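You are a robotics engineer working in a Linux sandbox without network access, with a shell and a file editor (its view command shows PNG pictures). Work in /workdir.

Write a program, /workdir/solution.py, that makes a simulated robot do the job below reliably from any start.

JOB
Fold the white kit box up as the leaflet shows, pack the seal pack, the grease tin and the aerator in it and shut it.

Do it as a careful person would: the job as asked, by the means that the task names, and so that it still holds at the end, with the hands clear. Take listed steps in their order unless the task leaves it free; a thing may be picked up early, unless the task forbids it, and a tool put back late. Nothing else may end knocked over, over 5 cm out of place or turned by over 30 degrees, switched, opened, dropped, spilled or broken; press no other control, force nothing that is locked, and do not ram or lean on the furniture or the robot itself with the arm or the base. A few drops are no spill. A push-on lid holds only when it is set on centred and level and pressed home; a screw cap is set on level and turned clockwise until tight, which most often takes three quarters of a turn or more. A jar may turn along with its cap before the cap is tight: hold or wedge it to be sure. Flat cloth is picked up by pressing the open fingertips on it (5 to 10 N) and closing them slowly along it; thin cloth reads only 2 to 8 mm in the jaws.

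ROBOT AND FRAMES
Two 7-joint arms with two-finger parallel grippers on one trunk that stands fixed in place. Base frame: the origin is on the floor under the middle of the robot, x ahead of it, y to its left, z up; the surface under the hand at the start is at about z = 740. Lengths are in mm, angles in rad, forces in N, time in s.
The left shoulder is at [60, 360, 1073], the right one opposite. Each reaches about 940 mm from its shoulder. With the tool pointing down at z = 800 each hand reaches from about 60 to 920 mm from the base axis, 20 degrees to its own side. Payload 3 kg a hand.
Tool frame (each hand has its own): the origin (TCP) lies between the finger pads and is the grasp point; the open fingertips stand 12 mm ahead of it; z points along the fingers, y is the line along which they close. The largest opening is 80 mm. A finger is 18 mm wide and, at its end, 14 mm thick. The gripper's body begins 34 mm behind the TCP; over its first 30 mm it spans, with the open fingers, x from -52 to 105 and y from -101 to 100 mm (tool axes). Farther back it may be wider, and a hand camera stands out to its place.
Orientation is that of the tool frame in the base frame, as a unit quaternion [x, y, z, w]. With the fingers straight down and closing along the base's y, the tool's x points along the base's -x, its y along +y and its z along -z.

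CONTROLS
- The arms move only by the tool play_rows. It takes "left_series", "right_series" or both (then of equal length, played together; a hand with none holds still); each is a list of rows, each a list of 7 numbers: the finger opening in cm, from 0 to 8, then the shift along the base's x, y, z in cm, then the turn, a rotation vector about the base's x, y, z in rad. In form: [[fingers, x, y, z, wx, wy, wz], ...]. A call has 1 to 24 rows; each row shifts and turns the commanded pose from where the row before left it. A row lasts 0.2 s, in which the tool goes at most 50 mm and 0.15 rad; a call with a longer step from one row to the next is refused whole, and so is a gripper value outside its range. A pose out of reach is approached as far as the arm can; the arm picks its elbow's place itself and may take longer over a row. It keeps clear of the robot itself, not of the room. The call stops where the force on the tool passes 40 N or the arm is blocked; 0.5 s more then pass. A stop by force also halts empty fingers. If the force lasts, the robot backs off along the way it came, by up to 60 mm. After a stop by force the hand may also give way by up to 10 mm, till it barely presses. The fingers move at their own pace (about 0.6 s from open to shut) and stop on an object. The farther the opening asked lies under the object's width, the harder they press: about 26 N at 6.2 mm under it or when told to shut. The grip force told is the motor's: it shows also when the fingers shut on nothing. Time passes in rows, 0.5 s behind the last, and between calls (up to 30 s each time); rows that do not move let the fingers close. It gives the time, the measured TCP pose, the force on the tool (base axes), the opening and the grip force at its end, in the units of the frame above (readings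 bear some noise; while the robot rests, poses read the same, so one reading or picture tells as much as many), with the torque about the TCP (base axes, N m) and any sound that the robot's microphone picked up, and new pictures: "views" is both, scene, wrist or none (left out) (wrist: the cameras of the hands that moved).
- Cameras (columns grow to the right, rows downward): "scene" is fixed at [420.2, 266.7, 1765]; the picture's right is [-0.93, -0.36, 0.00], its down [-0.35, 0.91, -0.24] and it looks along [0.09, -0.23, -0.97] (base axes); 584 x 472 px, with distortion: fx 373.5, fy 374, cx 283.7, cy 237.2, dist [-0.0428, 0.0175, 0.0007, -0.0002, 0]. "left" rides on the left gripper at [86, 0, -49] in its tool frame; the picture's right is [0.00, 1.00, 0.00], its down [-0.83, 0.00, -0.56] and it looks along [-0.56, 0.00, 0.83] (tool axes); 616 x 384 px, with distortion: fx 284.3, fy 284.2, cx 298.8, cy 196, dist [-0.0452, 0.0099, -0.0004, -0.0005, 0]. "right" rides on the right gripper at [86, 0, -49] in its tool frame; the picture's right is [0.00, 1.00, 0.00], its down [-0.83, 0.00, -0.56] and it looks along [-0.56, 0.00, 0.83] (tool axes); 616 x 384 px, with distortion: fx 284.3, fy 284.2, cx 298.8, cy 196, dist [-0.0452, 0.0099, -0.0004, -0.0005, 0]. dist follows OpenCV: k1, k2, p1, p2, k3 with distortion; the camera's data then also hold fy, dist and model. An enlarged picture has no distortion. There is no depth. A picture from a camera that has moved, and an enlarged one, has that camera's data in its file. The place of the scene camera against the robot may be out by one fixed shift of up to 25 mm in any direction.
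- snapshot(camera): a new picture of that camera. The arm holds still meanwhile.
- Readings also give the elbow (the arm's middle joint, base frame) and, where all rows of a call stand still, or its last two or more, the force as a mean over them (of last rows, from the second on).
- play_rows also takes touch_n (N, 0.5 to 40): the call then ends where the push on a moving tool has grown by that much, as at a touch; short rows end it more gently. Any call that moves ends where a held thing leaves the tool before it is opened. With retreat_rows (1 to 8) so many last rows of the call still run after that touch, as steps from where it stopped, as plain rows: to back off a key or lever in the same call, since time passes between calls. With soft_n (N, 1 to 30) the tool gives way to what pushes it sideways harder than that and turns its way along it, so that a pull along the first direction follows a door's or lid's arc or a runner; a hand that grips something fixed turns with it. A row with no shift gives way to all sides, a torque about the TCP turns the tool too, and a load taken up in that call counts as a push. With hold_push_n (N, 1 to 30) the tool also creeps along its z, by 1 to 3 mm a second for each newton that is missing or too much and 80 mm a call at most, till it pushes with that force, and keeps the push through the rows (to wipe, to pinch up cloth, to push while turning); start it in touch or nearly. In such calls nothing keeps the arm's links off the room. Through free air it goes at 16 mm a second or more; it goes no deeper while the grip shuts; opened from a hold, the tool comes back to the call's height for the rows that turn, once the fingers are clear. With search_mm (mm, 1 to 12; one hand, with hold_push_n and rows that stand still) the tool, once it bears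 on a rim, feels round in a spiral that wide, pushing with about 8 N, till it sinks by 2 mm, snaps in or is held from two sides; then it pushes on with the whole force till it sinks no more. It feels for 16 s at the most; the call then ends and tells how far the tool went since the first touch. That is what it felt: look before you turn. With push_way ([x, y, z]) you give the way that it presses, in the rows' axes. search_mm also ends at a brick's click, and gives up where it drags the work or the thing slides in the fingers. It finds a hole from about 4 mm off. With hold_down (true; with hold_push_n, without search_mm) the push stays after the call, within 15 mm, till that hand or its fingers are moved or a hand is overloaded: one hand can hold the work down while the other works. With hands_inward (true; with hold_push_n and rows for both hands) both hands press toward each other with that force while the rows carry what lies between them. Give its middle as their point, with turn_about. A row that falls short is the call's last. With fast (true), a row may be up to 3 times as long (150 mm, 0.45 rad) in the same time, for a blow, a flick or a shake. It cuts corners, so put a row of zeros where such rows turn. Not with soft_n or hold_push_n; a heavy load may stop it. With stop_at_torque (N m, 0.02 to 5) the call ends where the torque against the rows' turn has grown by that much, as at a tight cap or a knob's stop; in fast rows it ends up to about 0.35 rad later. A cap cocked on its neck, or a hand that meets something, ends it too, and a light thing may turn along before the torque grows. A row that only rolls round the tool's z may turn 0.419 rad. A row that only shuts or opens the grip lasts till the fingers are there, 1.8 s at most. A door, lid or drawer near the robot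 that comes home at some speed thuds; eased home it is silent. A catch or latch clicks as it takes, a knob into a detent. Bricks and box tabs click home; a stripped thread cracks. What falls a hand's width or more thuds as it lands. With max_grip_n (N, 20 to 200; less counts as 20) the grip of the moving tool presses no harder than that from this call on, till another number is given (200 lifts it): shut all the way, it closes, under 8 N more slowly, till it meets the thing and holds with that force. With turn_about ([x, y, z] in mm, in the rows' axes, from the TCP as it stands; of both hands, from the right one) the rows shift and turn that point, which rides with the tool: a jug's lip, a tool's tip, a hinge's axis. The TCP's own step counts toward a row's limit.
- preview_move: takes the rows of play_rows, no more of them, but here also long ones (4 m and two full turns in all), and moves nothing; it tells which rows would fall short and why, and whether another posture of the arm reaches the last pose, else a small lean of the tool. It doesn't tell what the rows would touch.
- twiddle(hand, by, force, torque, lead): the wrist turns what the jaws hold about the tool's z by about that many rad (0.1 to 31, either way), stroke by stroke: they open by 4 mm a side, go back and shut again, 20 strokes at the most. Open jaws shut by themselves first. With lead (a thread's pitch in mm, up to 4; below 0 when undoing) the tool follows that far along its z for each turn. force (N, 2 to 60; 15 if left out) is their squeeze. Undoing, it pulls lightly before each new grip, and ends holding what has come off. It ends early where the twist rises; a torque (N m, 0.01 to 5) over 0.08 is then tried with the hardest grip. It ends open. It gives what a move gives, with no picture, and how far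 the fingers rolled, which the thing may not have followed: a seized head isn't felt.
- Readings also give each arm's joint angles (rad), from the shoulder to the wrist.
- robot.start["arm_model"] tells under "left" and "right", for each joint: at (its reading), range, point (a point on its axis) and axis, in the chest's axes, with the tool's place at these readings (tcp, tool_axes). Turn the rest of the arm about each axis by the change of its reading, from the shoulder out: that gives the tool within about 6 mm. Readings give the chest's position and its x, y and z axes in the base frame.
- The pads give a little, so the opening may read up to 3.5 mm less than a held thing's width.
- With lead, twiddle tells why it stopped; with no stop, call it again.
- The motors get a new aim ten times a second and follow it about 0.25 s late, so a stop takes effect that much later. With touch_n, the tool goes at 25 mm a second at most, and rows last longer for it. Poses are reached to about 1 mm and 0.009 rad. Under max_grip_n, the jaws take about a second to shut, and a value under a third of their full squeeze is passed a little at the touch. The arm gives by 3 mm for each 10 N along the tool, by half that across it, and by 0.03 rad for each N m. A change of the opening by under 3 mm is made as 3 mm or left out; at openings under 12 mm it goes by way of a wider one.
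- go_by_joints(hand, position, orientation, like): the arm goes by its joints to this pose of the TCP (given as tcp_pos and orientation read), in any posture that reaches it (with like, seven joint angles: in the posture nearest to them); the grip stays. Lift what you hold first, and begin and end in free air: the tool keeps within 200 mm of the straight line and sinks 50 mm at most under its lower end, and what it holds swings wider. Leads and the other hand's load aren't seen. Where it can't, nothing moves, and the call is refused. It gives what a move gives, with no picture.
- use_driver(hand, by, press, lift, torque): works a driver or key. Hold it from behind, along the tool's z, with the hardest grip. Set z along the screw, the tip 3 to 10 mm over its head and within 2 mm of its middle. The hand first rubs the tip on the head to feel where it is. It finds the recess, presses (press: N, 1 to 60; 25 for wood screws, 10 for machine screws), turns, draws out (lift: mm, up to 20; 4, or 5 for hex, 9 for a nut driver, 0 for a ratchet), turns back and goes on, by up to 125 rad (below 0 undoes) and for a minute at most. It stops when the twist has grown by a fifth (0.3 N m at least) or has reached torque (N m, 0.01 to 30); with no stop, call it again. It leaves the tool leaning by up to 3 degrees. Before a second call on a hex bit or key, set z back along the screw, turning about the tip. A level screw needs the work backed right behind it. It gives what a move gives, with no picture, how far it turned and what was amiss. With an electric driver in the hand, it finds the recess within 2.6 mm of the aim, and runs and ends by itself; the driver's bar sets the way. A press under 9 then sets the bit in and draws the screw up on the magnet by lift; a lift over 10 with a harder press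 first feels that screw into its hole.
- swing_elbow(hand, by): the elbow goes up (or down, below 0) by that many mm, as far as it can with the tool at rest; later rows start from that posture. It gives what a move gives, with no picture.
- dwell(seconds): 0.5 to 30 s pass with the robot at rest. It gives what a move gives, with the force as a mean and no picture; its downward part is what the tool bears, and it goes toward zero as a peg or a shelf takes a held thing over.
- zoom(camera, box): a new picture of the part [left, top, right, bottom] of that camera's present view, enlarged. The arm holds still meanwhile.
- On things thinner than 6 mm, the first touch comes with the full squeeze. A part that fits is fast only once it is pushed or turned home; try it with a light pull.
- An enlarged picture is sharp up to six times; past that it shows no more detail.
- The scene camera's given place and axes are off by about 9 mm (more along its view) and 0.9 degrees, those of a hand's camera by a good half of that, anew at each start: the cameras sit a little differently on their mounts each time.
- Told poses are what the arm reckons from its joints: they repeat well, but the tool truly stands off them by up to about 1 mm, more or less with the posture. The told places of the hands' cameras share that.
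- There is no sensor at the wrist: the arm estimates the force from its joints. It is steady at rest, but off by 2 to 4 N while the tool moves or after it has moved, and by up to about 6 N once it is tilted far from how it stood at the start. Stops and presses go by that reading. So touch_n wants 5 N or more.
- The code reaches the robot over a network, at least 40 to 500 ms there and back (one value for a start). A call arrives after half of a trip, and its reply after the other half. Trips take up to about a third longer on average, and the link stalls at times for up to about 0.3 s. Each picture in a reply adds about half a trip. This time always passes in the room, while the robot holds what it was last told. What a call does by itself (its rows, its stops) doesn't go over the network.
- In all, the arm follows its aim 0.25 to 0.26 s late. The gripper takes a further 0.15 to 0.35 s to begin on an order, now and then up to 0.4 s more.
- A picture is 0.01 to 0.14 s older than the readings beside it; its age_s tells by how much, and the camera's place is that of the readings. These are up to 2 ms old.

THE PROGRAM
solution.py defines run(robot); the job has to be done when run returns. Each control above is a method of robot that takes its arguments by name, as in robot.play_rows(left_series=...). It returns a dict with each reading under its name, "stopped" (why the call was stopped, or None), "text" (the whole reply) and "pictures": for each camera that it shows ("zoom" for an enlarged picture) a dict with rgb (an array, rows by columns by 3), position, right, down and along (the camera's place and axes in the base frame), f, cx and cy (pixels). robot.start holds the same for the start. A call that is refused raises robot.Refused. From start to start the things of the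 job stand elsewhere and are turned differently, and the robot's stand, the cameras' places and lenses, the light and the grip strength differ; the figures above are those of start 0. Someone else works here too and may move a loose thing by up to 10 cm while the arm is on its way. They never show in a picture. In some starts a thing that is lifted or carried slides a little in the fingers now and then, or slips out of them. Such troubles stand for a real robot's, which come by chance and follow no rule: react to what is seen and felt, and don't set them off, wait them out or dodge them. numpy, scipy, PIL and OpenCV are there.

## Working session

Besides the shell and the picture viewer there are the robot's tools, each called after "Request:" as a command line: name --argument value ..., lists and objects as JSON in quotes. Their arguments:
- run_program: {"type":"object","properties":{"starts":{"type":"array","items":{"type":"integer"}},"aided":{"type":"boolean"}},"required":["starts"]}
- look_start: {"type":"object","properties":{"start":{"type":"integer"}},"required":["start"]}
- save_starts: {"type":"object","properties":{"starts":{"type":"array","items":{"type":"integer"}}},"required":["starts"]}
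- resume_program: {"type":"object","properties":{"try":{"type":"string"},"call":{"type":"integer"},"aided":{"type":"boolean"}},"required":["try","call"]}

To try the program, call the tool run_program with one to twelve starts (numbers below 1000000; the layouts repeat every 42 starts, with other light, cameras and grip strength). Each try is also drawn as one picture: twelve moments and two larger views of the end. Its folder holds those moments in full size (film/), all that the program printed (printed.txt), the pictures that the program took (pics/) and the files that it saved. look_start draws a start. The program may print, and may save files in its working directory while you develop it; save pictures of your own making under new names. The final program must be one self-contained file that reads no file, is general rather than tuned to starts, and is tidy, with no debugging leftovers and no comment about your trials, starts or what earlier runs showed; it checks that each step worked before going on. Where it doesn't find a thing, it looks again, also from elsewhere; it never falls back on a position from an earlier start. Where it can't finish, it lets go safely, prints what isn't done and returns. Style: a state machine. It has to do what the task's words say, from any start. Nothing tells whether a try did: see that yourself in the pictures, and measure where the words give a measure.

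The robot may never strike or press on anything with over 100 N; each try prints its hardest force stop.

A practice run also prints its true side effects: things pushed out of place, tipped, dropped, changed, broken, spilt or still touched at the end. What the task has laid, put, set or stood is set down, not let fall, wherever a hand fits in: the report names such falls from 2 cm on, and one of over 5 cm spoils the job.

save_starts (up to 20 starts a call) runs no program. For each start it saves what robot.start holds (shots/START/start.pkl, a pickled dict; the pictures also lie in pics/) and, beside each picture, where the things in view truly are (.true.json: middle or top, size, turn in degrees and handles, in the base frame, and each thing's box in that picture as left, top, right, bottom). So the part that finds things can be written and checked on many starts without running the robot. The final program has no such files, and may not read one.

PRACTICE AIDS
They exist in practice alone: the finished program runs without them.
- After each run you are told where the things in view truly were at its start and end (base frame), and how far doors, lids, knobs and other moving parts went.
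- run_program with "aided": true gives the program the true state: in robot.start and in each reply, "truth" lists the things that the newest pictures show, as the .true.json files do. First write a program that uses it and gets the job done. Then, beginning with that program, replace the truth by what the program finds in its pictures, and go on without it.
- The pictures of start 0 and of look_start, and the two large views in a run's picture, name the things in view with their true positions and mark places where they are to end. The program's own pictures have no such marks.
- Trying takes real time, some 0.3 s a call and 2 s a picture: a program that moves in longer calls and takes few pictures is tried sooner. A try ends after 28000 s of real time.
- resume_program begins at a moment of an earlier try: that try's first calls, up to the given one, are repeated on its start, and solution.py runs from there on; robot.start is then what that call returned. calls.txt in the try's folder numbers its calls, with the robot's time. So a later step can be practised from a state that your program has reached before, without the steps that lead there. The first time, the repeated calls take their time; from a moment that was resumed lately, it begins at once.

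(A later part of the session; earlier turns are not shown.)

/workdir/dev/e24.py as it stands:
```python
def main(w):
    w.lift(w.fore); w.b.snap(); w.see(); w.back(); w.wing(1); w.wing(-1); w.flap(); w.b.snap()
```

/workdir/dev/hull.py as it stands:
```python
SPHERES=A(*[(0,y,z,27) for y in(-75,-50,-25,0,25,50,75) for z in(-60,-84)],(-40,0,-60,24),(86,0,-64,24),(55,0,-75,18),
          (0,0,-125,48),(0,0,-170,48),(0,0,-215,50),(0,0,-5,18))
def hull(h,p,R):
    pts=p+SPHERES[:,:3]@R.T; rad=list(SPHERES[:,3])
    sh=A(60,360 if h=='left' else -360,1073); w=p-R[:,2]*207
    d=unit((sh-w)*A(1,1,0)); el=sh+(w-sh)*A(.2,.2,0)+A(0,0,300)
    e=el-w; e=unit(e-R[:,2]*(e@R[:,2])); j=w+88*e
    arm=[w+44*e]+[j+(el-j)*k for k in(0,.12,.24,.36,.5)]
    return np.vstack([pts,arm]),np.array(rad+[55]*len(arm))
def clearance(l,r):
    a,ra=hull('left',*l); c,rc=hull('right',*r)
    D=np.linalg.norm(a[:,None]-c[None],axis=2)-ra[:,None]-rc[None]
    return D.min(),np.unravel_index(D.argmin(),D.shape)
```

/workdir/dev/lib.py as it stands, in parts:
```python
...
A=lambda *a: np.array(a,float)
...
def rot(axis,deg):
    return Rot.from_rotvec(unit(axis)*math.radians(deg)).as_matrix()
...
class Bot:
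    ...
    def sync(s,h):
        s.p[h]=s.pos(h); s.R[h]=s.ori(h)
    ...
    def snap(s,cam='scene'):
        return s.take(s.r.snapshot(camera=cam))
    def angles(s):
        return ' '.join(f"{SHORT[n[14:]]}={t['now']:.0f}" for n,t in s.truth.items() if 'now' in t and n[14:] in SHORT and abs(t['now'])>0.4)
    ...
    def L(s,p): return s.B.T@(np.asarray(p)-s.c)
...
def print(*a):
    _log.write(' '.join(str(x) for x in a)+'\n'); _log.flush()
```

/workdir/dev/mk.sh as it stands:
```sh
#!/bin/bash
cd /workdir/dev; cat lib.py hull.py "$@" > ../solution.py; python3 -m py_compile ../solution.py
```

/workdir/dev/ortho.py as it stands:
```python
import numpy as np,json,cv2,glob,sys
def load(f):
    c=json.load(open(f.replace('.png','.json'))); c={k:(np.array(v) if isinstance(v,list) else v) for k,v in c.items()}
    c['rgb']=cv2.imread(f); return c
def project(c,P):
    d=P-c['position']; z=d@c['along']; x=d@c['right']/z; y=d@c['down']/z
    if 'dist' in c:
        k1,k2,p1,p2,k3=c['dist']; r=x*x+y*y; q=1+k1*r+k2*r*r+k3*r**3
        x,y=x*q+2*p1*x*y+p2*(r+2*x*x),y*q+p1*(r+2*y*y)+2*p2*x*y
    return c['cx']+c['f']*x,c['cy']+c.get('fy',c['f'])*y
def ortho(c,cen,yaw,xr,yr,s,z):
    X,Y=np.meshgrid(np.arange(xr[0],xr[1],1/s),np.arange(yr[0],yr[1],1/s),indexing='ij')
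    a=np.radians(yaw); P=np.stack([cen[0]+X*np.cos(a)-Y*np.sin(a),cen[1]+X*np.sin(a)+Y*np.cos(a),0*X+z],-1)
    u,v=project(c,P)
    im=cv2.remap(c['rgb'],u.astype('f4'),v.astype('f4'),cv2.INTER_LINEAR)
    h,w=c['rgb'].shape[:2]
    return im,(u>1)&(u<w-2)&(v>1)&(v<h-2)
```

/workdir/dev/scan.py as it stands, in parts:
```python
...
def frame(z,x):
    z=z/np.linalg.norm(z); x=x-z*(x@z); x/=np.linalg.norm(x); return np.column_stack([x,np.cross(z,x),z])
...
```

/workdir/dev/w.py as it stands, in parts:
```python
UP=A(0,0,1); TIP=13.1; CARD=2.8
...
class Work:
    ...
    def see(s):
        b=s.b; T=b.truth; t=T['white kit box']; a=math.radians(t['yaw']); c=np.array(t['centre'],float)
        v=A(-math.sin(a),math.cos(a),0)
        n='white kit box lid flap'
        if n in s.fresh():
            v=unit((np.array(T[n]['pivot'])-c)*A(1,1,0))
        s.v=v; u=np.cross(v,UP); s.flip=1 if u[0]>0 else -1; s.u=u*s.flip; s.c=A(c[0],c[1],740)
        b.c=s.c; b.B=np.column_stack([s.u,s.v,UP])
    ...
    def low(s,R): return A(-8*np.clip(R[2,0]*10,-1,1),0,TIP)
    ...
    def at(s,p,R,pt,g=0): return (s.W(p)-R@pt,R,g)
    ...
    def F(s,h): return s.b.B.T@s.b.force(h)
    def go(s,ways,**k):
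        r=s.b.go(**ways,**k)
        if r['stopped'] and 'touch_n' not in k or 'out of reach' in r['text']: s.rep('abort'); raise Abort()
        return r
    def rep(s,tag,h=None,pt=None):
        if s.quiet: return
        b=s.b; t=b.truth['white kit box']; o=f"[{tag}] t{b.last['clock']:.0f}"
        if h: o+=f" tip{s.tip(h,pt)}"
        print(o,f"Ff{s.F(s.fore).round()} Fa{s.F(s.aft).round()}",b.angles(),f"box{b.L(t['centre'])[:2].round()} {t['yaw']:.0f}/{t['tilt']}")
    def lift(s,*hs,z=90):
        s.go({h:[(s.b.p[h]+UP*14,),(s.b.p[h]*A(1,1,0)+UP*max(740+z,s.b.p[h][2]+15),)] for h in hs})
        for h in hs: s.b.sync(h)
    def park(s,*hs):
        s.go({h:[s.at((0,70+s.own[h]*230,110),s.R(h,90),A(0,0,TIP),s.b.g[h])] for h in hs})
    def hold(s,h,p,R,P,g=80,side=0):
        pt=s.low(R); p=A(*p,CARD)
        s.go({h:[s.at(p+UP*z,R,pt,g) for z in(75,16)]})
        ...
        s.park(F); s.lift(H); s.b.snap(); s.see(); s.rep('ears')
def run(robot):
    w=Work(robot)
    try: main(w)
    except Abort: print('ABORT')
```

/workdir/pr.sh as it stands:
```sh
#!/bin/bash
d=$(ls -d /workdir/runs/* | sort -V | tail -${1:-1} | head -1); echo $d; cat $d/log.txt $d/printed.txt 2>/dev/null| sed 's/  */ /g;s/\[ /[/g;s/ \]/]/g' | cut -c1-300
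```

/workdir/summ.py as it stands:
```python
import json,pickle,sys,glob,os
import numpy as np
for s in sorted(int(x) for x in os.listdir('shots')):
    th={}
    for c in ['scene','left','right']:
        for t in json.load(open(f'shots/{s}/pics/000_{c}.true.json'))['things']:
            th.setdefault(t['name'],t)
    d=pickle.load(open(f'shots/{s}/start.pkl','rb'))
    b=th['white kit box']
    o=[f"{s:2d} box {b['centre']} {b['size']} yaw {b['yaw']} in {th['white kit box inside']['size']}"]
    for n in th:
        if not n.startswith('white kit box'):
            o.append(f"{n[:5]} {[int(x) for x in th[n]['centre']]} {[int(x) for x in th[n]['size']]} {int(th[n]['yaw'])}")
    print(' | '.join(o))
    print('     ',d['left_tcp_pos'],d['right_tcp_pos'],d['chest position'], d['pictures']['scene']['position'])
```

View /workdir/m0.png

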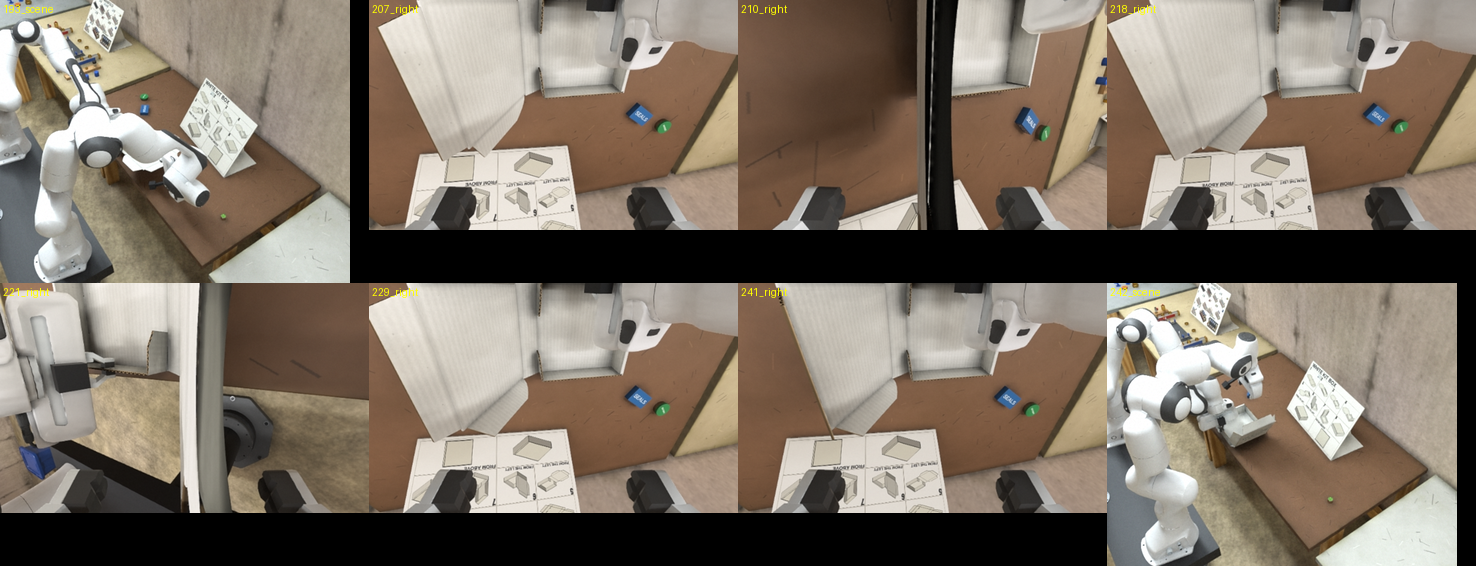

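View /workdir/start0/pics/000_scene.png

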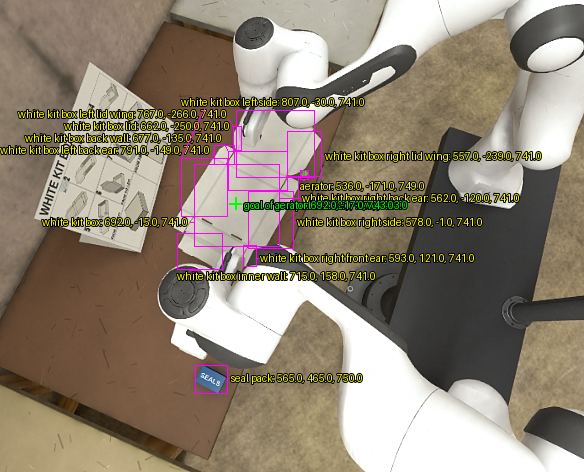

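View /workdir/runs/055_start24/film.png

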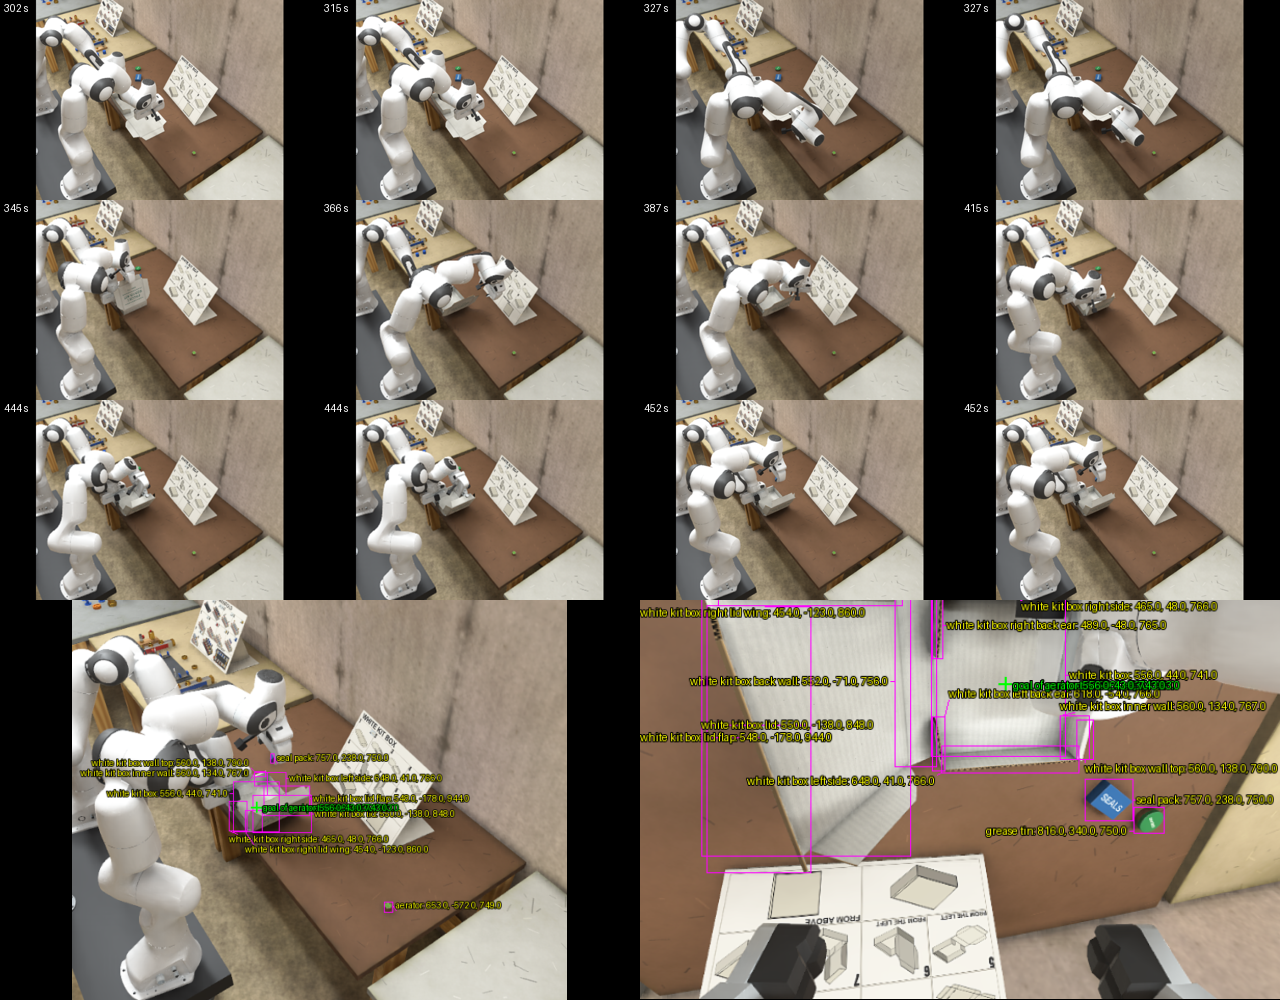

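```bash
cd /workdir; python3 - <<'E'
import json
for c in('scene','left','right'):
    for t in json.load(open(f'shots/24/pics/000_{c}.true.json'))['things']:
        if 'kit box ' not in t['name'] or 'flap' in t['name']: print(c,t)
E
cat dev/lay.py; cat dev/scan.py; python3 summ.py | cut -c1-220 | head -50
```

```text
scene {'name': 'white kit box', 'centre': [580.0, 10.0, 741.0], 'size': [183.0, 193.0, 3.0], 'yaw': 176.0, 'tilt': 0, 'foot_top_z': [740.0, 743.0], 'box': [192, 216, 273, 275]}
scene {'name': 'seal pack', 'centre': [757.0, 238.0, 750.0], 'size': [70.0, 45.0, 20.0], 'yaw': 52.0, 'tilt': 0, 'foot_top_z': [740.0, 760.0], 'box': [234, 179, 248, 192]}
scene {'name': 'grease tin', 'centre': [816.0, 340.0, 750.0], 'size': [48.0, 48.0, 20.0], 'yaw': -145.0, 'tilt': 0, 'foot_top_z': [740.0, 760.0]}
scene {'name': 'aerator', 'centre': [653.0, -572.0, 749.0], 'size': [24.0, 24.0, 19.0], 'yaw': 133.0, 'tilt': 0, 'foot_top_z': [740.0, 759.0], 'box': [368, 356, 378, 368]}
scene {'name': 'white kit box lid flap', 'centre': [553.0, -336.0, 741.0], 'handles': [[552.0, -349.0, 741.0]], 'moves': 'turns', 'axis': [-1.0, 0.08, 0.0], 'pivot': [554.0, -317.0, 741.0], 'now': 0.0, 'shut_open': [90.0, 0.0], 'box': [258, 306, 313, 338]}
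left {'name': 'white kit box', 'centre': [580.0, 10.0, 741.0], 'size': [183.0, 193.0, 3.0], 'yaw': 176.0, 'tilt': 0, 'foot_top_z': [740.0, 743.0], 'box': [14, 12, 212, 179]}
left {'name': 'seal pack', 'centre': [757.0, 238.0, 750.0], 'size': [70.0, 45.0, 20.0], 'yaw': 52.0, 'tilt': 0, 'foot_top_z': [740.0, 760.0], 'box': [280, 201, 335, 249]}
left {'name': 'grease tin', 'centre': [816.0, 340.0, 750.0], 'size': [48.0, 48.0, 20.0], 'yaw': -145.0, 'tilt': 0, 'foot_top_z': [740.0, 760.0], 'box': [353, 240, 384, 268]}
left {'name': 'aerator', 'centre': [653.0, -572.0, 749.0], 'size': [24.0, 24.0, 19.0], 'yaw': 133.0, 'tilt': 0, 'foot_top_z': [740.0, 759.0]}
left {'name': 'white kit box lid flap', 'centre': [553.0, -336.0, 741.0], 'handles': [[552.0, -349.0, 741.0]], 'moves': 'turns', 'axis': [-1.0, 0.08, 0.0], 'pivot': [554.0, -317.0, 741.0], 'now': 0.0, 'shut_open': [90.0, 0.0]}
right {'name': 'white kit box', 'centre': [580.0, 10.0, 741.0], 'size': [183.0, 193.0, 3.0], 'yaw': 176.0, 'tilt': 0, 'foot_top_z': [740.0, 743.0], 'box': [423, -9, 621, 154]}
right {'name': 'seal pack', 'centre': [757.0, 238.0, 750.0], 'size': [70.0, 45.0, 20.0], 'yaw': 52.0, 'tilt': 0, 'foot_top_z': [740.0, 760.0], 'box': [606, 192, 621, 220]}
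right {'name': 'grease tin', 'centre': [816.0, 340.0, 750.0], 'size': [48.0, 48.0, 20.0], 'yaw': -145.0, 'tilt': 0, 'foot_top_z': [740.0, 760.0]}
right {'name': 'aerator', 'centre': [653.0, -572.0, 749.0], 'size': [24.0, 24.0, 19.0], 'yaw': 133.0, 'tilt': 0, 'foot_top_z': [740.0, 759.0], 'box': [6, 119, 40, 144]}
right {'name': 'white kit box lid flap', 'centre': [553.0, -336.0, 741.0], 'handles': [[552.0, -349.0, 741.0]], 'moves': 'turns', 'axis': [-1.0, 0.08, 0.0], 'pivot': [554.0, -317.0, 741.0], 'now': 0.0, 'shut_open': [90.0, 0.0], 'box': [182, -10, 233, 115]}
from ortho import *
tiles=[]
for s in map(int,sys.argv[1:]):
    c=load(f'/workdir/shots/{s}/pics/000_scene.png')
    im,m=ortho(c,(0,0),0,(250,1200),(-850,850),0.33,740)
    for cam in('left','right'):
        i2,m2=ortho(load(f'/workdir/shots/{s}/pics/000_{cam}.png'),(0,0),0,(250,1200),(-850,850),0.33,740)
        im[m2&~m]=i2[m2&~m]
    im=np.ascontiguousarray(im[::-1,::-1])
    for x in range(300,1200,100):
        r=int((1200-x)*.33); cv2.line(im,(0,r),(8,r),(0,255,255)); cv2.putText(im,str(x),(8,r+3),0,0.3,(0,255,255))
    for y in range(-800,850,200):
        r=int((850-y)*.33); cv2.line(im,(r,0),(r,8),(0,255,255)); cv2.putText(im,str(y),(r-10,18),0,0.3,(0,255,255))
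    cv2.putText(im,str(s),(520,300),0,0.7,(0,255,255),2)
    tiles.append(im)
cv2.imwrite('/workdir/m0.png',np.vstack([np.hstack(tiles[i:i+3]) for i in range(0,len(tiles),3)]))
import pickle,numpy as np,sys,math
from kin import Arm
from scipy.spatial.transform import Rotation as Rot
st=pickle.load(open('/workdir/shots/24/start.pkl','rb')); A=lambda *a:np.array(a,float)
def frame(z,x):
    z=z/np.linalg.norm(z); x=x-z*(x@z); x/=np.linalg.norm(x); return np.column_stack([x,np.cross(z,x),z])
def follow(h,poses):
    a=Arm(st,h); p,R=a.fk(a.q)[:2]; worst=9;err=0;J=0
    for k,(p1,R1) in enumerate(poses):
        w=Rot.from_matrix(R1@R.T).as_rotvec(); n=int(max(np.linalg.norm(p1-p)/50,np.linalg.norm(w)/.15))+1
        for i in range(1,n+1):
            e,m,j=a.track(p+(p1-p)*i/n,Rot.from_rotvec(w*i/n).as_matrix()@R,6)
            if k>1 or (k==1 and i==n):
                err=max(err,e)
                if m<worst: worst,J=m,j
        p,R=p1,R1
    return f'{worst:.2f}j{J}' if err<3 else f'E{err:3.0f}j{J}'
if __name__=='__main__':
  for side,cam in((1,-1),(-1,-1),(-1,1)):
    for be in(54,75):
      for gam in(10,25):
        o=[]
        for c in((480,60),(550,60),(640,60),(480,160),(550,160),(640,160)):
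            V=lambda p:A(p[0],-p[1],p[2]); a=math.radians(be); d=A(0,math.cos(a),math.sin(a)); n=A(0,-math.sin(a),math.cos(a)); cs,sn=math.cos(math.radians(gam)),math.sin(math.radians(gam))
            def P(ph,back=0):
                t=math.radians(ph); e=A(side,0,0)*math.cos(t)+n*math.sin(t); z=-(d*cs+e*sn); x=cam*(e*cs-d*sn)
                return A(*c,740)+V(A(87*side,96.6,1.4)+d*196+e*23-z*(back+13)),frame(V(z),V(x))
            o.append(follow('right',[(A(c[0],c[1]-280,1000),frame(A(0,0,-1),A(-.2,-1,0))),P(0,50)]+[P(t) for t in(0,36,72,108)]))
        print(side,cam,be,gam,*o)
 0 box [692.0, -15.0, 741.0] [183.0, 193.0, 3.0] yaw 173.0 in [156.0, 156.0] | seal  [565, 465, 750] [70, 45, 20] 175 | greas [727, 253, 750] [48, 48, 20] 86 | aerat [536, -171, 749] [24, 24, 19] -81
      [561.2, 274.1, 1043.6] [652.5, -175.1, 980.0] [0.2, -0.2, 1073.0] [ 420.2  266.7 1765. ]
 1 box [628.0, -46.0, 741.0] [183.0, 193.0, 3.0] yaw 161.0 in [156.0, 156.0] | seal  [649, 268, 750] [70, 45, 20] 162 | greas [483, 308, 750] [48, 48, 20] -130 | aerat [782, -411, 749] [24, 24, 19] -110
      [521.3, 227.9, 1058.8] [617.4, -211.0, 975.2] [0.0, -0.0, 1072.8] [  -97.1 -1079.5  1916.4]
 2 box [688.0, -111.0, 741.0] [183.0, 193.0, 3.0] yaw -172.0 in [156.0, 156.0] | seal  [556, 269, 750] [70, 45, 20] -109 | greas [642, 286, 750] [48, 48, 20] -149 | aerat [558, -420, 749] [24, 24, 19] -3
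      [554.1, 217.1, 1055.2] [488.2, -234.8, 1003.9] [0.1, 0.0, 1072.9] [ 325.5 -761.2 1444.9]
 3 box [600.0, 180.0, 741.0] [183.0, 193.0, 3.0] yaw 150.0 in [156.0, 156.0] | seal  [777, 541, 750] [70, 45, 20] 45 | greas [661, 403, 750] [48, 48, 20] -61 | aerat [564, -254, 749] [24, 24, 19] 22
      [480.1, 385.3, 980.9] [593.9, -38.1, 1026.4] [0.0, -0.0, 1072.9] [ 559.6  759.6 1583.3]
 4 box [517.0, 80.0, 741.0] [183.0, 193.0, 3.0] yaw -156.0 in [156.0, 156.0] | seal  [665, 531, 750] [70, 45, 20] -169 | greas [414, 509, 750] [48, 48, 20] 169 | aerat [401, -197, 749] [24, 24, 19] -155
      [400.1, 330.5, 1014.5] [409.3, -34.0, 1063.1] [0.1, 0.2, 1072.9] [  191.  -1212.6  1888.8]
 5 box [707.0, 248.0, 741.0] [183.0, 193.0, 3.0] yaw 156.0 in [156.0, 156.0] | seal  [592, 487, 750] [70, 45, 20] 100 | greas [681, 508, 750] [48, 48, 20] -30 | aerat [820, -92, 749] [24, 24, 19] 62
      [457.5, 445.7, 1002.5] [631.5, 0.2, 990.3] [-0.0, -0.0, 1072.8] [ 735.6 -340.8 1538.3]
 6 box [525.0, 43.0, 741.0] [183.0, 193.0, 3.0] yaw -172.0 in [156.0, 156.0] | seal  [567, 428, 750] [70, 45, 20] 154 | greas [680, 375, 750] [48, 48, 20] -2 | aerat [581, -484, 749] [24, 24, 19] -43
      [534.4, 307.2, 1034.4] [523.9, -185.8, 1018.5] [0.0, 0.1, 1072.9] [  63.5  199.5 2089.2]
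 7 box [623.0, 140.0, 741.0] [183.0, 193.0, 3.0] yaw 167.0 in [156.0, 156.0] | seal  [452, 488, 750] [70, 45, 20] -145 | greas [447, 264, 750] [48, 48, 20] 84 | aerat [441, -301, 749] [24, 24, 19] -154
      [474.1, 361.6, 1067.3] [483.5, -40.1, 1033.0] [-0.1, -0.0, 1073.0] [ 130.6 -768.1 1777.7]
 8 box [627.0, 99.0, 741.0] [183.0, 193.0, 3.0] yaw 170.0 in [156.0, 156.0] | seal  [445, 217, 750] [70, 45, 20] -24 | greas [629, 376, 750] [48, 48, 20] 158 | aerat [710, -384, 749] [24, 24, 19] 116
      [539.8, 258.8, 990.5] [625.0, -160.8, 980.0] [0.1, -0.0, 1073.0] [ 168.2 -972.4 1579.9]
 9 box [666.0, 47.0, 741.0] [183.0, 193.0, 3.0] yaw 143.0 in [156.0, 156.0] | seal  [528, 422, 750] [70, 45, 20] -104 | greas [656, 389, 750] [48, 48, 20] 40 | aerat [609, -474, 749] [24, 24, 19] -110
      [562.5, 401.1, 1048.4] [526.7, -147.0, 1002.2] [-0.0, 0.0, 1073.0] [ 419.3 -694.  1568. ]
10 box [655.0, 19.0, 741.0] [183.0, 193.0, 3.0] yaw 160.0 in [156.0, 156.0] | seal  [601, 355, 750] [70, 45, 20] 72 | greas [779, 295, 750] [48, 48, 20] -69 | aerat [574, -475, 749] [24, 24, 19] 2
      [623.9, 267.1, 1021.8] [531.6, -204.8, 972.4] [-0.1, -0.0, 1073.1] [ 215.8 -214.6 2117.4]
11 box [706.0, 146.0, 741.0] [183.0, 193.0, 3.0] yaw -174.0 in [156.0, 156.0] | seal  [533, 413, 750] [70, 45, 20] -155 | greas [526, 522, 750] [48, 48, 20] -88 | aerat [504, -279, 749] [24, 24, 19] 108
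      [407.5, 364.7, 1021.0] [595.4, -18.8, 1029.4] [-0.1, 0.0, 1073.0] [ 238.3  953.9 1842.3]
12 box [585.0, 95.0, 741.0] [183.0, 193.0, 3.0] yaw 179.0 in [156.0, 156.0] | seal  [421, 340, 750] [70, 45, 20] 84 | greas [712, 446, 750] [48, 48, 20] 48 | aerat [430, -167, 749] [24, 24, 19] -165
      [552.4, 362.1, 975.3] [406.5, -60.4, 1072.6] [0.1, -0.1, 1073.1] [ 145.6 -901.1 1521.9]
13 box [627.0, 112.0, 741.0] [183.0, 193.0, 3.0] yaw 155.0 in [156.0, 156.0] | seal  [752, 383, 750] [70, 45, 20] -110 | greas [501, 447, 750] [48, 48, 20] 96 | aerat [679, -328, 749] [24, 24, 19] -89
      [485.7, 402.7, 1069.2] [510.8, -85.4, 1055.9] [0.1, -0.0, 1072.9] [ -20.2 -862.5 1560.6]
14 box [645.0, 166.0, 741.0] [183.0, 193.0, 3.0] yaw 169.0 in [156.0, 156.0] | seal  [459, 405, 750] [70, 45, 20] -160 | greas [611, 470, 750] [48, 48, 20] 112 | aerat [559, -382, 749] [24, 24, 19] 35
      [525.7, 396.7, 980.3] [482.4, -52.0, 991.7] [0.1, 0.1, 1073.1] [ -40.9 -775.5 2226.6]
15 box [562.0, 34.0, 741.0] [183.0, 193.0, 3.0] yaw -172.0 in [156.0, 156.0] | seal  [601, 435, 750] [70, 45, 20] 130 | greas [510, 334, 750] [48, 48, 20] 73 | aerat [694, -376, 749] [24, 24, 19] 158
      [473.5, 228.5, 1056.6] [551.8, -146.2, 982.3] [-0.1, -0.1, 1073.0] [  62.1  840.7 1694.9]
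16 box [595.0, 16.0, 741.0] [183.0, 193.0, 3.0] yaw 179.0 in [156.0, 156.0] | seal  [482, 419, 750] [70, 45, 20] -103 | greas [461, 301, 750] [48, 48, 20] -56 | aerat [447, -335, 749] [24, 24, 19] -102
      [557.8, 316.1, 1075.3] [556.8, -85.6, 983.4] [-0.0, -0.1, 1073.0] [ 506.7  942.7 1167. ]
17 box [654.0, 20.0, 741.0] [183.0, 193.0, 3.0] yaw -17.0 in [156.0, 156.0] | seal  [480, 241, 750] [70, 45, 20] -156 | greas [569, 372, 750] [48, 48, 20] -121 | aerat [608, -270, 749] [24, 24, 19] 168
      [599.4, 318.7, 1014.5] [519.5, -168.7, 1071.8] [0.1, 0.1, 1073.2] [ 142.8 1043.  2100.6]
18 box [642.0, -34.0, 741.0] [183.0, 193.0, 3.0] yaw 0.0 in [156.0, 156.0] | seal  [592, 412, 750] [70, 45, 20] 116 | greas [780, 403, 750] [48, 48, 20] -37 | aerat [673, -355, 749] [24, 24, 19] -19
      [525.8, 218.4, 998.7] [554.9, -161.7, 1027.2] [0.0, -0.0, 1072.9] [ 302.6 1259.5 1992.7]
19 box [705.0, 72.0, 741.0] [183.0, 193.0, 3.0] yaw 180.0 in [156.0, 156.0] | seal  [729, 507, 750] [70, 45, 20] -107 | greas [624, 324, 750] [48, 48, 20] -73 | aerat [845, -351, 749] [24, 24, 19] 3
      [568.7, 369.6, 1045.6] [492.1, -158.2, 1051.6] [0.1, -0.0, 1072.9] [ 421.3  -91.3 1790.1]
20 box [650.0, 85.0, 741.0] [183.0, 193.0, 3.0] yaw 147.0 in [156.0, 156.0] | seal  [516, 333, 750] [70, 45, 20] 173 | greas [563, 534, 750] [48, 48, 20] 111 | aerat [594, -304, 749] [24, 24, 19] 164
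      [427.1, 294.9, 1040.5] [480.3, -68.0, 1036.9] [-0.1, -0.0, 1073.1] [ 505.   795.9 1487.5]
21 box [654.0, 49.0, 741.0] [183.0, 193.0, 3.0] yaw -172.0 in [156.0, 156.0] | seal  [710, 483, 750] [70, 45, 20] 3 | greas [762, 272, 750] [48, 48, 20] 15 | aerat [566, -376, 749] [24, 24, 19] -30
      [505.2, 348.1, 1039.9] [556.3, -185.6, 1016.8] [0.0, -0.3, 1073.0] [ 450.9  719.7 1561.3]
22 box [730.0, -17.0, 741.0] [183.0, 193.0, 3.0] yaw 1.0 in [156.0, 156.0] | seal  [683, 434, 750] [70, 45, 20] -172 | greas [866, 419, 750] [48, 48, 20] -13 | aerat [731, -414, 749] [24, 24, 19] 75
      [477.0, 271.2, 1065.9] [623.1, -235.4, 1070.9] [-0.2, 0.1, 1073.1] [-178.7 1562.3 2168.2]
23 box [593.0, 125.0, 741.0] [183.0, 193.0, 3.0] yaw 163.0 in [156.0, 156.0] | seal  [468, 395, 750] [70, 45, 20] 17 | greas [423, 247, 750] [48, 48, 20] -177 | aerat [599, -394, 749] [24, 24, 19] 107
      [580.1, 384.3, 1002.2] [662.0, -143.7, 1050.1] [-0.1, 0.0, 1073.0] [ 169.    35.4 1760.2]
24 box [580.0, 10.0, 741.0] [183.0, 193.0, 3.0] yaw 176.0 in [156.0, 156.0] | seal  [757, 238, 750] [70, 45, 20] 52 | greas [816, 340, 750] [48, 48, 20] -145 | aerat [653, -572, 749] [24, 24, 19] 133
      [558.1, 224.1, 1034.2] [612.6, -245.5, 1023.9] [0.1, -0.1, 1073.0] [  -48.6 -1195.6  2061.7]
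```

```bash
cd /workdir; for r in 050 051; do grep -E "pinch|down|open|press|front" runs/${r}_start24/log.txt | tail -5 | sed 's/  */ /g'; done
python3 - <<'E'
s=open('dev/w.py').read()
new='''    def release(s):
        b=s.b; F=s.fore; b.g[F]=0
        s.go({F:[(None,None,30)]}); s.lift(F,z=130); s.park(F)
    def pack(s,name,to,w,yaw=None):
        b=s.b; t=b.truth[name]; p=A(*t['centre'][:2],740); h='left' if p[1]>s.c[1] else 'right'; pt=A(0,0,TIP)
        s.park(s.other[h]); R=s.R(h,90); R0=s.R(h,45)
        if yaw is not None:
            a=math.radians(t['yaw']); x=A(math.cos(a),math.sin(a),0); x*=np.sign(x@s.R(h,60)[:,0]); R0=frame(-UP,np.cross(-UP,x))
        P=lambda z,g: (p+UP*z-R0@pt,R0,g)
        s.go({h:[(b.p[h]*A(1,1,0)+UP*max(b.p[h][2],1000),),P(260,80),P(60,80)]}); b.sync(h); s.go({h:[P(8.5,80)]},step=15); s.go({h:[P(8.5,0)]},max_grip_n=20)
        print(name,'gap',b.last[h+'_finger_gap'],b.last[h+'_finger_force'])
        s.go({h:[P(40,0),P(260,0),s.at((*to,260),R,pt),s.at((*to,70),R,pt)]},step=30); b.sync(h)
        s.go({h:[s.at((*to,22),R,pt)]},step=15); s.go({h:[s.at((*to,11),R,pt)]},step=4); print('F',s.F(h))
        s.go({h:[(None,None,w+12)]}); s.go({h:[s.at((*to,90),R,pt,w+12),s.at((*to,260),R,pt,w+12)]},step=25,views='both',max_grip_n=200); print(b.L(b.truth[name]['centre'])); s.rep(name)
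    def shutst(s):
        b=s.b; t=b.truth['white kit box']
        return b.angles()+f" F{s.F(s.fore).round()} A{s.F(s.aft).round()} box{b.L(t['centre'])[:2].round()} {t['yaw']:.0f}/{t['tilt']}"
    def Lp(s,al,X,r,m=0):
        a=math.radians(al); return A(X,96.6-r*math.cos(a)+m*math.sin(a),49.5+r*math.sin(a)+m*math.cos(a))
    def close1(s):
        b=s.b; F,H=s.fore,s.aft; pt=A(0,0,TIP); Lp=s.Lp
        def st(t): b.snap(); print(t,s.shutst())
        def S(p,back,g):
            R=rot(np.cross(UP,s.v),back)@s.R(H,90,-25)
            return s.at(p,R,A(0,g/2*np.sign(s.u@R[:,1]),TIP),g)
        Rf=s.R(F,90,0,-30)
        s.park(F)
        s.go({H:[(b.p[H]*A(1,1,0)+UP*1030,),S(A(-62,300,280),30,80),S(A(-62,275,150),50,80),S(A(-62,240,120),50,80)]}); b.sync(H)
        s.go({F:[s.at((0,-93,z),Rf,s.low(Rf)) for z in(110,66)]}); b.sync(F); s.go({F:[s.at((0,-93,47),Rf,s.low(Rf))]},step=4); st('hold')
        s.go({H:[S(A(-62,185,125),50,80),S(A(-62,140,150),50,80),S(Lp(90,-62,112,1.4),50,80)]},step=10); st('90')
        s.go({H:[S(Lp(al,-62,112+(90-al)*0.3,1.4),min(al,50),80) for al in(80,70,60,50,45)]},step=10); st('45')
        r=125; Rw=s.R(F,90,12,0); pw=A(0,14*np.sign(-s.u@Rw[:,1]),TIP); Wp=lambda al,X,m=-20: s.at(Lp(al,X,r,m),Rw,pw)
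        s.go({F:[(b.p[F]+UP*15,),s.at((60,-170,130),s.R(F,90,0,-10),pt),s.at((150,-100,160),Rw,pt),Wp(45,125)]}); b.sync(F); b.sync(H); st('far')
        s.go({H:[S(Lp(45,-44,r,1.4),45,75)],F:[Wp(45,108)]},step=5)
        ks=np.linspace(0,1,9)[1:]
        s.go({H:[S(Lp(45,-44,r,1.4),45,75-31*k) for k in ks],F:[Wp(45,108-24*k) for k in ks]}); st('in')
        als=np.linspace(45,21,13)[1:]
        for k in(0,6):
            s.go({H:[S(Lp(al,-44,r,1.4),al,44) for al in als[k:k+6]],F:[Wp(al,84) for al in als[k:k+6]]}); st('low')
        s.go({H:[S(Lp(21,-44,r,1.4),21,75)],F:[Wp(21,115)]},step=8); st('free')
        s.go({F:[(b.p[F]+UP*100,)]},views='both')
def run(robot):'''
s=s.replace('def run(robot):',new)
open('dev/w.py','w').write(s)
open('dev/e25.py','w').write('''def main(w):
    w.release(); w.b.snap(); w.see(); w.rep('free')
    w.pack('seal pack',(0,35),45,1); w.pack('grease tin',(35,-40),48); w.pack('aerator',(-42,-40),24); w.see()
    w.close1()
''')
E
cd dev; ./mk.sh w.py e25.py; python3 dry.py 24 25 556,44,178 520,80,180 640,80,180
```

```text
(556.0, 44.0, 178.0) calls 46 park:173 clear 14(21, 14); pack:368 clear 11(14, 14); pack:369 clear 18(14, 17); pack:370 clear 10(14, 14); close1:384 clear 16(21, 14) r4 0.10
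(520.0, 80.0, 180.0) calls 46 park:173 clear 12(21, 14); pack:368 clear 11(14, 14); pack:369 clear 18(14, 17); pack:370 clear 10(14, 14); close1:384 clear 14(21, 14) ERR 46 r6 0.00; close1:386 ERR 120 r6 0.00; close1:387 ERR 117 r6 0.00; close1:390 ERR 64 r1 0.00; close1:392 ERR 55 r1 0.00; close1:395 ERR 151 r1 0.00; close1:396 ERR 157 r1 0.00
(640.0, 80.0, 180.0) calls 46 park:173 clear 11(21, 14); pack:368 clear 11(14, 14); pack:369 clear 18(14, 17); pack:370 clear 10(14, 14); close1:384 clear 14(21, 14); close1:389 ERR 12; close1:390 ERR 10 l4 0.10; close1:395 clear 14(26, 22); close1:396 clear 16(26, 22)
```

```bash
cd /workdir; python3 - <<'E'
s=open('dev/w.py').read()
s=s.replace('''    def park(s,*hs):
        s.go({h:[s.at((0,70+s.own[h]*230,110),s.R(h,90),A(0,0,TIP),s.b.g[h])] for h in hs})''','''    def park(s,*hs):
        s.go({h:[s.at((0,70+s.own[h]*230,110),s.R(h,90),A(0,0,TIP),s.b.g[h])] for h in hs})
    def away(s,*hs):
        s.go({h:[(s.b.p[h]*A(1,1,0)+UP*max(s.b.p[h][2],1010),),s.at((0,s.own[h]*300,270),s.R(h,90),A(0,0,TIP),s.b.g[h])] for h in hs})''')
s=s.replace("s.park(s.other[h]); R=s.R(h,90); R0=s.R(h,45)","s.away(s.other[h]); R=s.R(h,90); R0=s.R(h,45)")
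s=s.replace("s.lift(F,z=130); s.park(F)","s.lift(F,z=130); s.away(F)")
i=s.index('    def close1(s):'); j=s.index('def run(robot):')
s=s[:i]+'''    def close1(s,k=-1):
        b=s.b; F,H=s.fore,s.aft; pt=A(0,0,TIP); Lp=s.Lp
        def st(t): b.snap(); print(t,s.shutst())
        def S(p,back,g,gam=25):
            R=rot(np.cross(UP,s.v),back)@s.R(H,90,gam*k)
            return s.at(p,R,A(0,g/2*np.sign(-k*s.u@R[:,1]),TIP),g)
        Rf=s.R(F,90,0,-30)
        s.away(F); X=62*k
        s.go({H:[(b.p[H]*A(1,1,0)+UP*1030,),S(A(X,300,280),20,80,10),S(A(X,275,150),45,80,10),S(A(X,240,120),45,80,10)]}); b.sync(H)
        s.go({F:[s.at((0,-93,z),Rf,s.low(Rf)) for z in(110,66)]}); b.sync(F); s.go({F:[s.at((0,-93,47),Rf,s.low(Rf))]},step=4); st('hold')
        s.go({H:[S(A(X,185,125),45,80,10),S(A(X,140,150),45,80,15),S(Lp(90,X,112,1.4),45,80,20)]},step=10); st('90')
        s.go({H:[S(Lp(al,X,112+(90-al)*0.3,1.4),45,80) for al in(80,70,60,50,45)]},step=10); st('45')
        r=125; Rw=s.R(F,90,-12*k,0); pw=A(0,14*np.sign(k*s.u@Rw[:,1]),TIP); Wp=lambda al,X,m=-20: s.at(Lp(al,-k*X,r,m),Rw,pw)
        s.go({F:[(b.p[F]+UP*15,),s.at((-60*k,-170,130),s.R(F,90,0,-10),pt),s.at((-150*k,-100,160),Rw,pt),Wp(45,125)]}); b.sync(F); b.sync(H); st('far')
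        X=44*k
        s.go({H:[S(Lp(45,X,r,1.4),45,75)],F:[Wp(45,108)]},step=5)
        ks=np.linspace(0,1,9)[1:]
        s.go({H:[S(Lp(45,X,r,1.4),45,75-31*t) for t in ks],F:[Wp(45,108-24*t) for t in ks]}); st('in')
        als=np.linspace(45,21,13)[1:]
        for i in(0,6):
            s.go({H:[S(Lp(al,X,r,1.4),al,44) for al in als[i:i+6]],F:[Wp(al,84) for al in als[i:i+6]]}); st('low')
        s.go({H:[S(Lp(21,X,r,1.4),21,75)],F:[Wp(21,115)]},step=8); st('free')
        s.go({F:[(b.p[F]+UP*100,)]},views='both')
'''+s[j:]
open('dev/w.py','w').write(s)
E
cd dev; for k in -1 1; do sed -i "s/w.close1(.*)/w.close1($k)/" e25.py; ./mk.sh w.py e25.py; python3 dry.py 24 25 556,44,178 500,80,180 580,80,180 655,80,180 500,20,180 655,20,180; done
```

```text
(556.0, 44.0, 178.0) calls 46 
(500.0, 80.0, 180.0) calls 46 close1:386 r4 0.08
(580.0, 80.0, 180.0) calls 46 
(655.0, 80.0, 180.0) calls 46 close1:391 ERR 22; close1:393 ERR 19; close1:395 ERR 7 l4 0.00; close1:398 clear -37(26, 22) ERR 15 l4 0.00; close1:399 clear -34(26, 22) ERR 6 l4 0.00; close1:400 clear -8(27, 22) ERR 37 l4 0.08
(500.0, 20.0, 180.0) calls 46 close1:386 r4 0.05
(655.0, 20.0, 180.0) calls 46 close1:391 ERR 47; close1:393 ERR 42; close1:395 ERR 27; close1:398 clear 18(26, 22) ERR 4; close1:399 clear 25(26, 22) ERR 33; close1:400 ERR 36
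(556.0, 44.0, 178.0) calls 46 
(500.0, 80.0, 180.0) calls 46 close1:391 l4 0.02
(580.0, 80.0, 180.0) calls 46 
(655.0, 80.0, 180.0) calls 46 close1:389 ERR 49; close1:393 ERR 45; close1:395 ERR 22; close1:398 ERR 48; close1:399 ERR 68
(500.0, 20.0, 180.0) calls 46 
(655.0, 20.0, 180.0) calls 46 close1:389 ERR 26; close1:393 ERR 21; close1:395 ERR 4 r4 0.00; close1:398 ERR 22 r4 0.00; close1:399 ERR 39
```

```bash
cd /workdir/dev; sed -i "s/w.close1(.*)/w.close1(-1)/" e25.py; ./mk.sh w.py e25.py
```

```text
(no output)
```

Request:
resume_program --try "055_start24" --call 199 --aided true

```text
start 24: the program ran to its end; ended at 559 s after 42 calls; force stops 0; side effects: kit box roll is still touched; kit box lid is still touched; picture: runs/056_start24/film.png
truly, at the start (base frame, mm): white kit box middle [580.0, 10.0, 741.0], turned 176.0 degrees; seal pack middle [757.0, 238.0, 750.0], turned 52.0 degrees; white kit box inside top [580.0, 8.0, 743.0], turned 176.0 degrees; grease tin middle [816.0, 340.0, 750.0], turned -145.0 degrees; aerator middle [653.0, -572.0, 749.0], turned 133.0 degrees; white kit box left lid wing middle [667.0, -237.0, 741.0], turned to 0.0 degrees (shut 90.0, open 0.0); white kit box lid middle [561.0, -226.0, 741.0], turned to 0.0 degrees (shut 90.0, open 0.0); white kit box inner wall middle [594.0, 184.0, 741.0], turned to 0.0 degrees (shut 90.0, open 0.0); white kit box wall top middle [591.0, 157.0, 741.0], turned to -0.0 degrees (shut 90.0, open 0.0); white kit box lid flap middle [553.0, -336.0, 741.0], turned to 0.0 degrees (shut 90.0, open 0.0); white kit box front wall middle [589.0, 130.0, 741.0], turned to -0.0 degrees (shut 90.0, open 0.0); white kit box back wall middle [570.0, -111.0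, 741.0], turned to -0.0 degrees (shut 90.0, open 0.0); white kit box right front ear middle [474.0, 141.0, 741.0], turned to -0.0 degrees (shut 90.0, open 0.0); white kit box left back ear middle [686.0, -119.0, 741.0], turned to 0.0 degrees (shut 90.0, open 0.0); white kit box right lid wing middle [456.0, -221.0, 741.0], turned to 0.0 degrees (shut 90.0, open 0.0); white kit box left front ear middle [705.0, 123.0, 741.0], turned to -0.0 degrees (shut 90.0, open 0.0)
truly, at the end (base frame, mm): white kit box middle [557.0, 45.0, 741.0], turned 178.0 degrees; seal pack middle [556.0, 9.0, 753.0], turned 88.0 degrees; white kit box inside top [557.0, 43.0, 743.0], turned 178.0 degrees; grease tin middle [594.0, 83.0, 753.0], turned 169.0 degrees; white kit box wall top middle [560.0, 138.0, 790.0], turned to 81.1 degrees (shut 90.0, open 0.0); white kit box right lid wing middle [458.0, -31.0, 876.0], turned to 59.8 degrees (shut 90.0, open 0.0); white kit box inner wall middle [560.0, 134.0, 767.0], turned to 98.0 degrees (shut 90.0, open 0.0); white kit box front wall middle [560.0, 142.0, 766.0], turned to 89.5 degrees (shut 90.0, open 0.0); white kit box lid middle [554.0, -51.0, 876.0], turned to 31.9 degrees (shut 90.0, open 0.0); white kit box lid flap middle [555.0, -15.0, 974.0], turned to 54.6 degrees (shut 90.0, open 0.0); white kit box right side middle [466.0, 48.0, 766.0], turned to 90.5 degrees (shut 90.0, open 0.0); white kit box left side middle [649.0, 42.0, 766.0], turned to 88.7 degrees (shut 90.0, open 0.0); white kit box right back ear middle [490.0, -47.0, 765.0], turned to 88.5 degrees (shut 90.0, open 0.0); white kit box back wall middle [554.0, -60.0, 764.0], turned to 69.3 degrees (shut 90.0, open 0.0); white kit box left back ear middle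 [619.0, -52.0, 766.0], turned to 87.8 degrees (shut 90.0, open 0.0); white kit box left lid wing middle [651.0, -38.0, 876.0], turned to 59.8 degrees (shut 90.0, open 0.0)
truly, parts that move: white kit box left lid wing turns from 90 (shut) to 0 (open) degrees: 0 at the start, 0 to 102.7 on the way, 59.8 at the end; white kit box lid turns from 90 (shut) to 0 (open) degrees: 0 at the start, -1.6 to 46.9 on the way, 31.9 at the end; white kit box inner wall turns from 90 (shut) to 0 (open) degrees: 0 at the start, 0 to 98 on the way, 98 at the end; white kit box wall top turns from 90 (shut) to 0 (open) degrees: -0 at the start, -0 to 81.1 on the way, 81.1 at the end; white kit box lid flap turns from 90 (shut) to 0 (open) degrees: 0 at the start, -10.3 to 94.2 on the way, 54.6 at the end; white kit box front wall turns from 90 (shut) to 0 (open) degrees: -0 at the start, -0 to 89.5 on the way, 89.5 at the end; white kit box back wall turns from 90 (shut) to 0 (open) degrees: -0 at the start, -2.8 to 85.4 on the way, 69.3 at the end; white kit box right front ear turns from 90 (shut) to 0 (open) degrees: -0 at the start, -0 to -0 on the way, -0 at the end
```

```bash
cd /workdir; ./pr.sh
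```

```text
/workdir/runs/056_start24
[free] t460 Ff[-0. -0. 0.] Fa[-2. 2. 2.] rs=90 rbe=86 iw=98 wt=81 fw=90 bw=37 flap=55 ls=89 lbe=84 rw=60 lid=22 lw=60 box[0. 0.] 178/0
seal pack gap 43.5 17.2
F [-1.1 -0.4 3.6]
[0.2 36. 13.]
[seal pack] t487 Ff[0. -0. 2.] Fa[-1. 1. 1.] rs=90 rbe=86 iw=98 wt=81 fw=90 bw=37 flap=55 ls=89 lbe=84 rw=60 lid=22 lw=60 box[0. 0.] 178/0
grease tin gap 46.7 18.7
F [-0.1 0.1 1.7]
[35.7 -39.3 13.]
[grease tin] t513 Ff[1. -0. 1.] Fa[-1. 2. 2.] rs=90 rbe=86 iw=98 wt=81 fw=90 bw=37 flap=55 ls=89 lbe=84 rw=60 lid=22 lw=60 box[0. 0.] 178/0
aerator gap 23.5 18.7
F [-1.7 -1.5 1.3]
[-42.4 -39.6 12.]
[aerator] t543 Ff[0. -1. 2.] Fa[-1. 0. -1.] rs=90 rbe=86 iw=98 wt=81 fw=90 bw=37 flap=55 ls=89 lbe=84 rw=60 lid=22 lw=60 box[0. 0.] 178/0
hold rs=90 rbe=86 iw=98 wt=81 fw=90 bw=37 flap=55 ls=89 lbe=84 rw=60 lid=22 lw=60 F[-2. 1. 10.] A[-2. 3. 0.] box[0. 0.] 178/0
90 rs=90 rbe=88 iw=98 wt=81 fw=90 bw=69 flap=55 ls=89 lbe=88 rw=60 lid=32 lw=60 F[-1. 1. 9.] A[-2. 6. 2.] box[0. 0.] 178/0
 ! right hand out of reach, approached as far as the arm can: row 1 (row 1: joint 6 at its end (1 is at the shoulder); short by 6.0 mm and 0.017 rad)
[abort] t559 Ff[-2. -0. 10.] Fa[-2. 5. 3.] rs=90 rbe=88 iw=98 wt=81 fw=90 bw=69 flap=55 ls=89 lbe=88 rw=60 lid=32 lw=60 box[0. 0.] 178/0
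ABORT
```

```bash
cd /workdir; tail -14 runs/056_start24/calls.txt; python3 - <<'E'
import pickle,numpy as np
st=pickle.load(open('shots/24/start.pkl','rb')); print(st['arm_model']['right']['range'])
E
cd dev; cat > e26.py <<'E'
def main(w):
    w.b.snap(); w.see(); w.close1(1)
E
./mk.sh w.py e26.py
```

```text
228 531.2 s play_rows
229 535.2 s play_rows
230 536.8 s play_rows
231 538.2 s play_rows
232 539.6 s play_rows
233 542.6 s play_rows
234 544.9 s play_rows
235 548.8 s play_rows
236 551.4 s play_rows
237 553.2 s play_rows
238 553.5 s snapshot
239 557.8 s play_rows
240 558.1 s snapshot
241 559.3 s play_rows
[[-2.86234, 2.86234], [-1.72788, 1.72788], [-2.86234, 2.86234], [0.10472, 3.03687], [-2.86234, 2.86234], [-0.57596, 3.12414], [-3.64774, 2.07694]]
```

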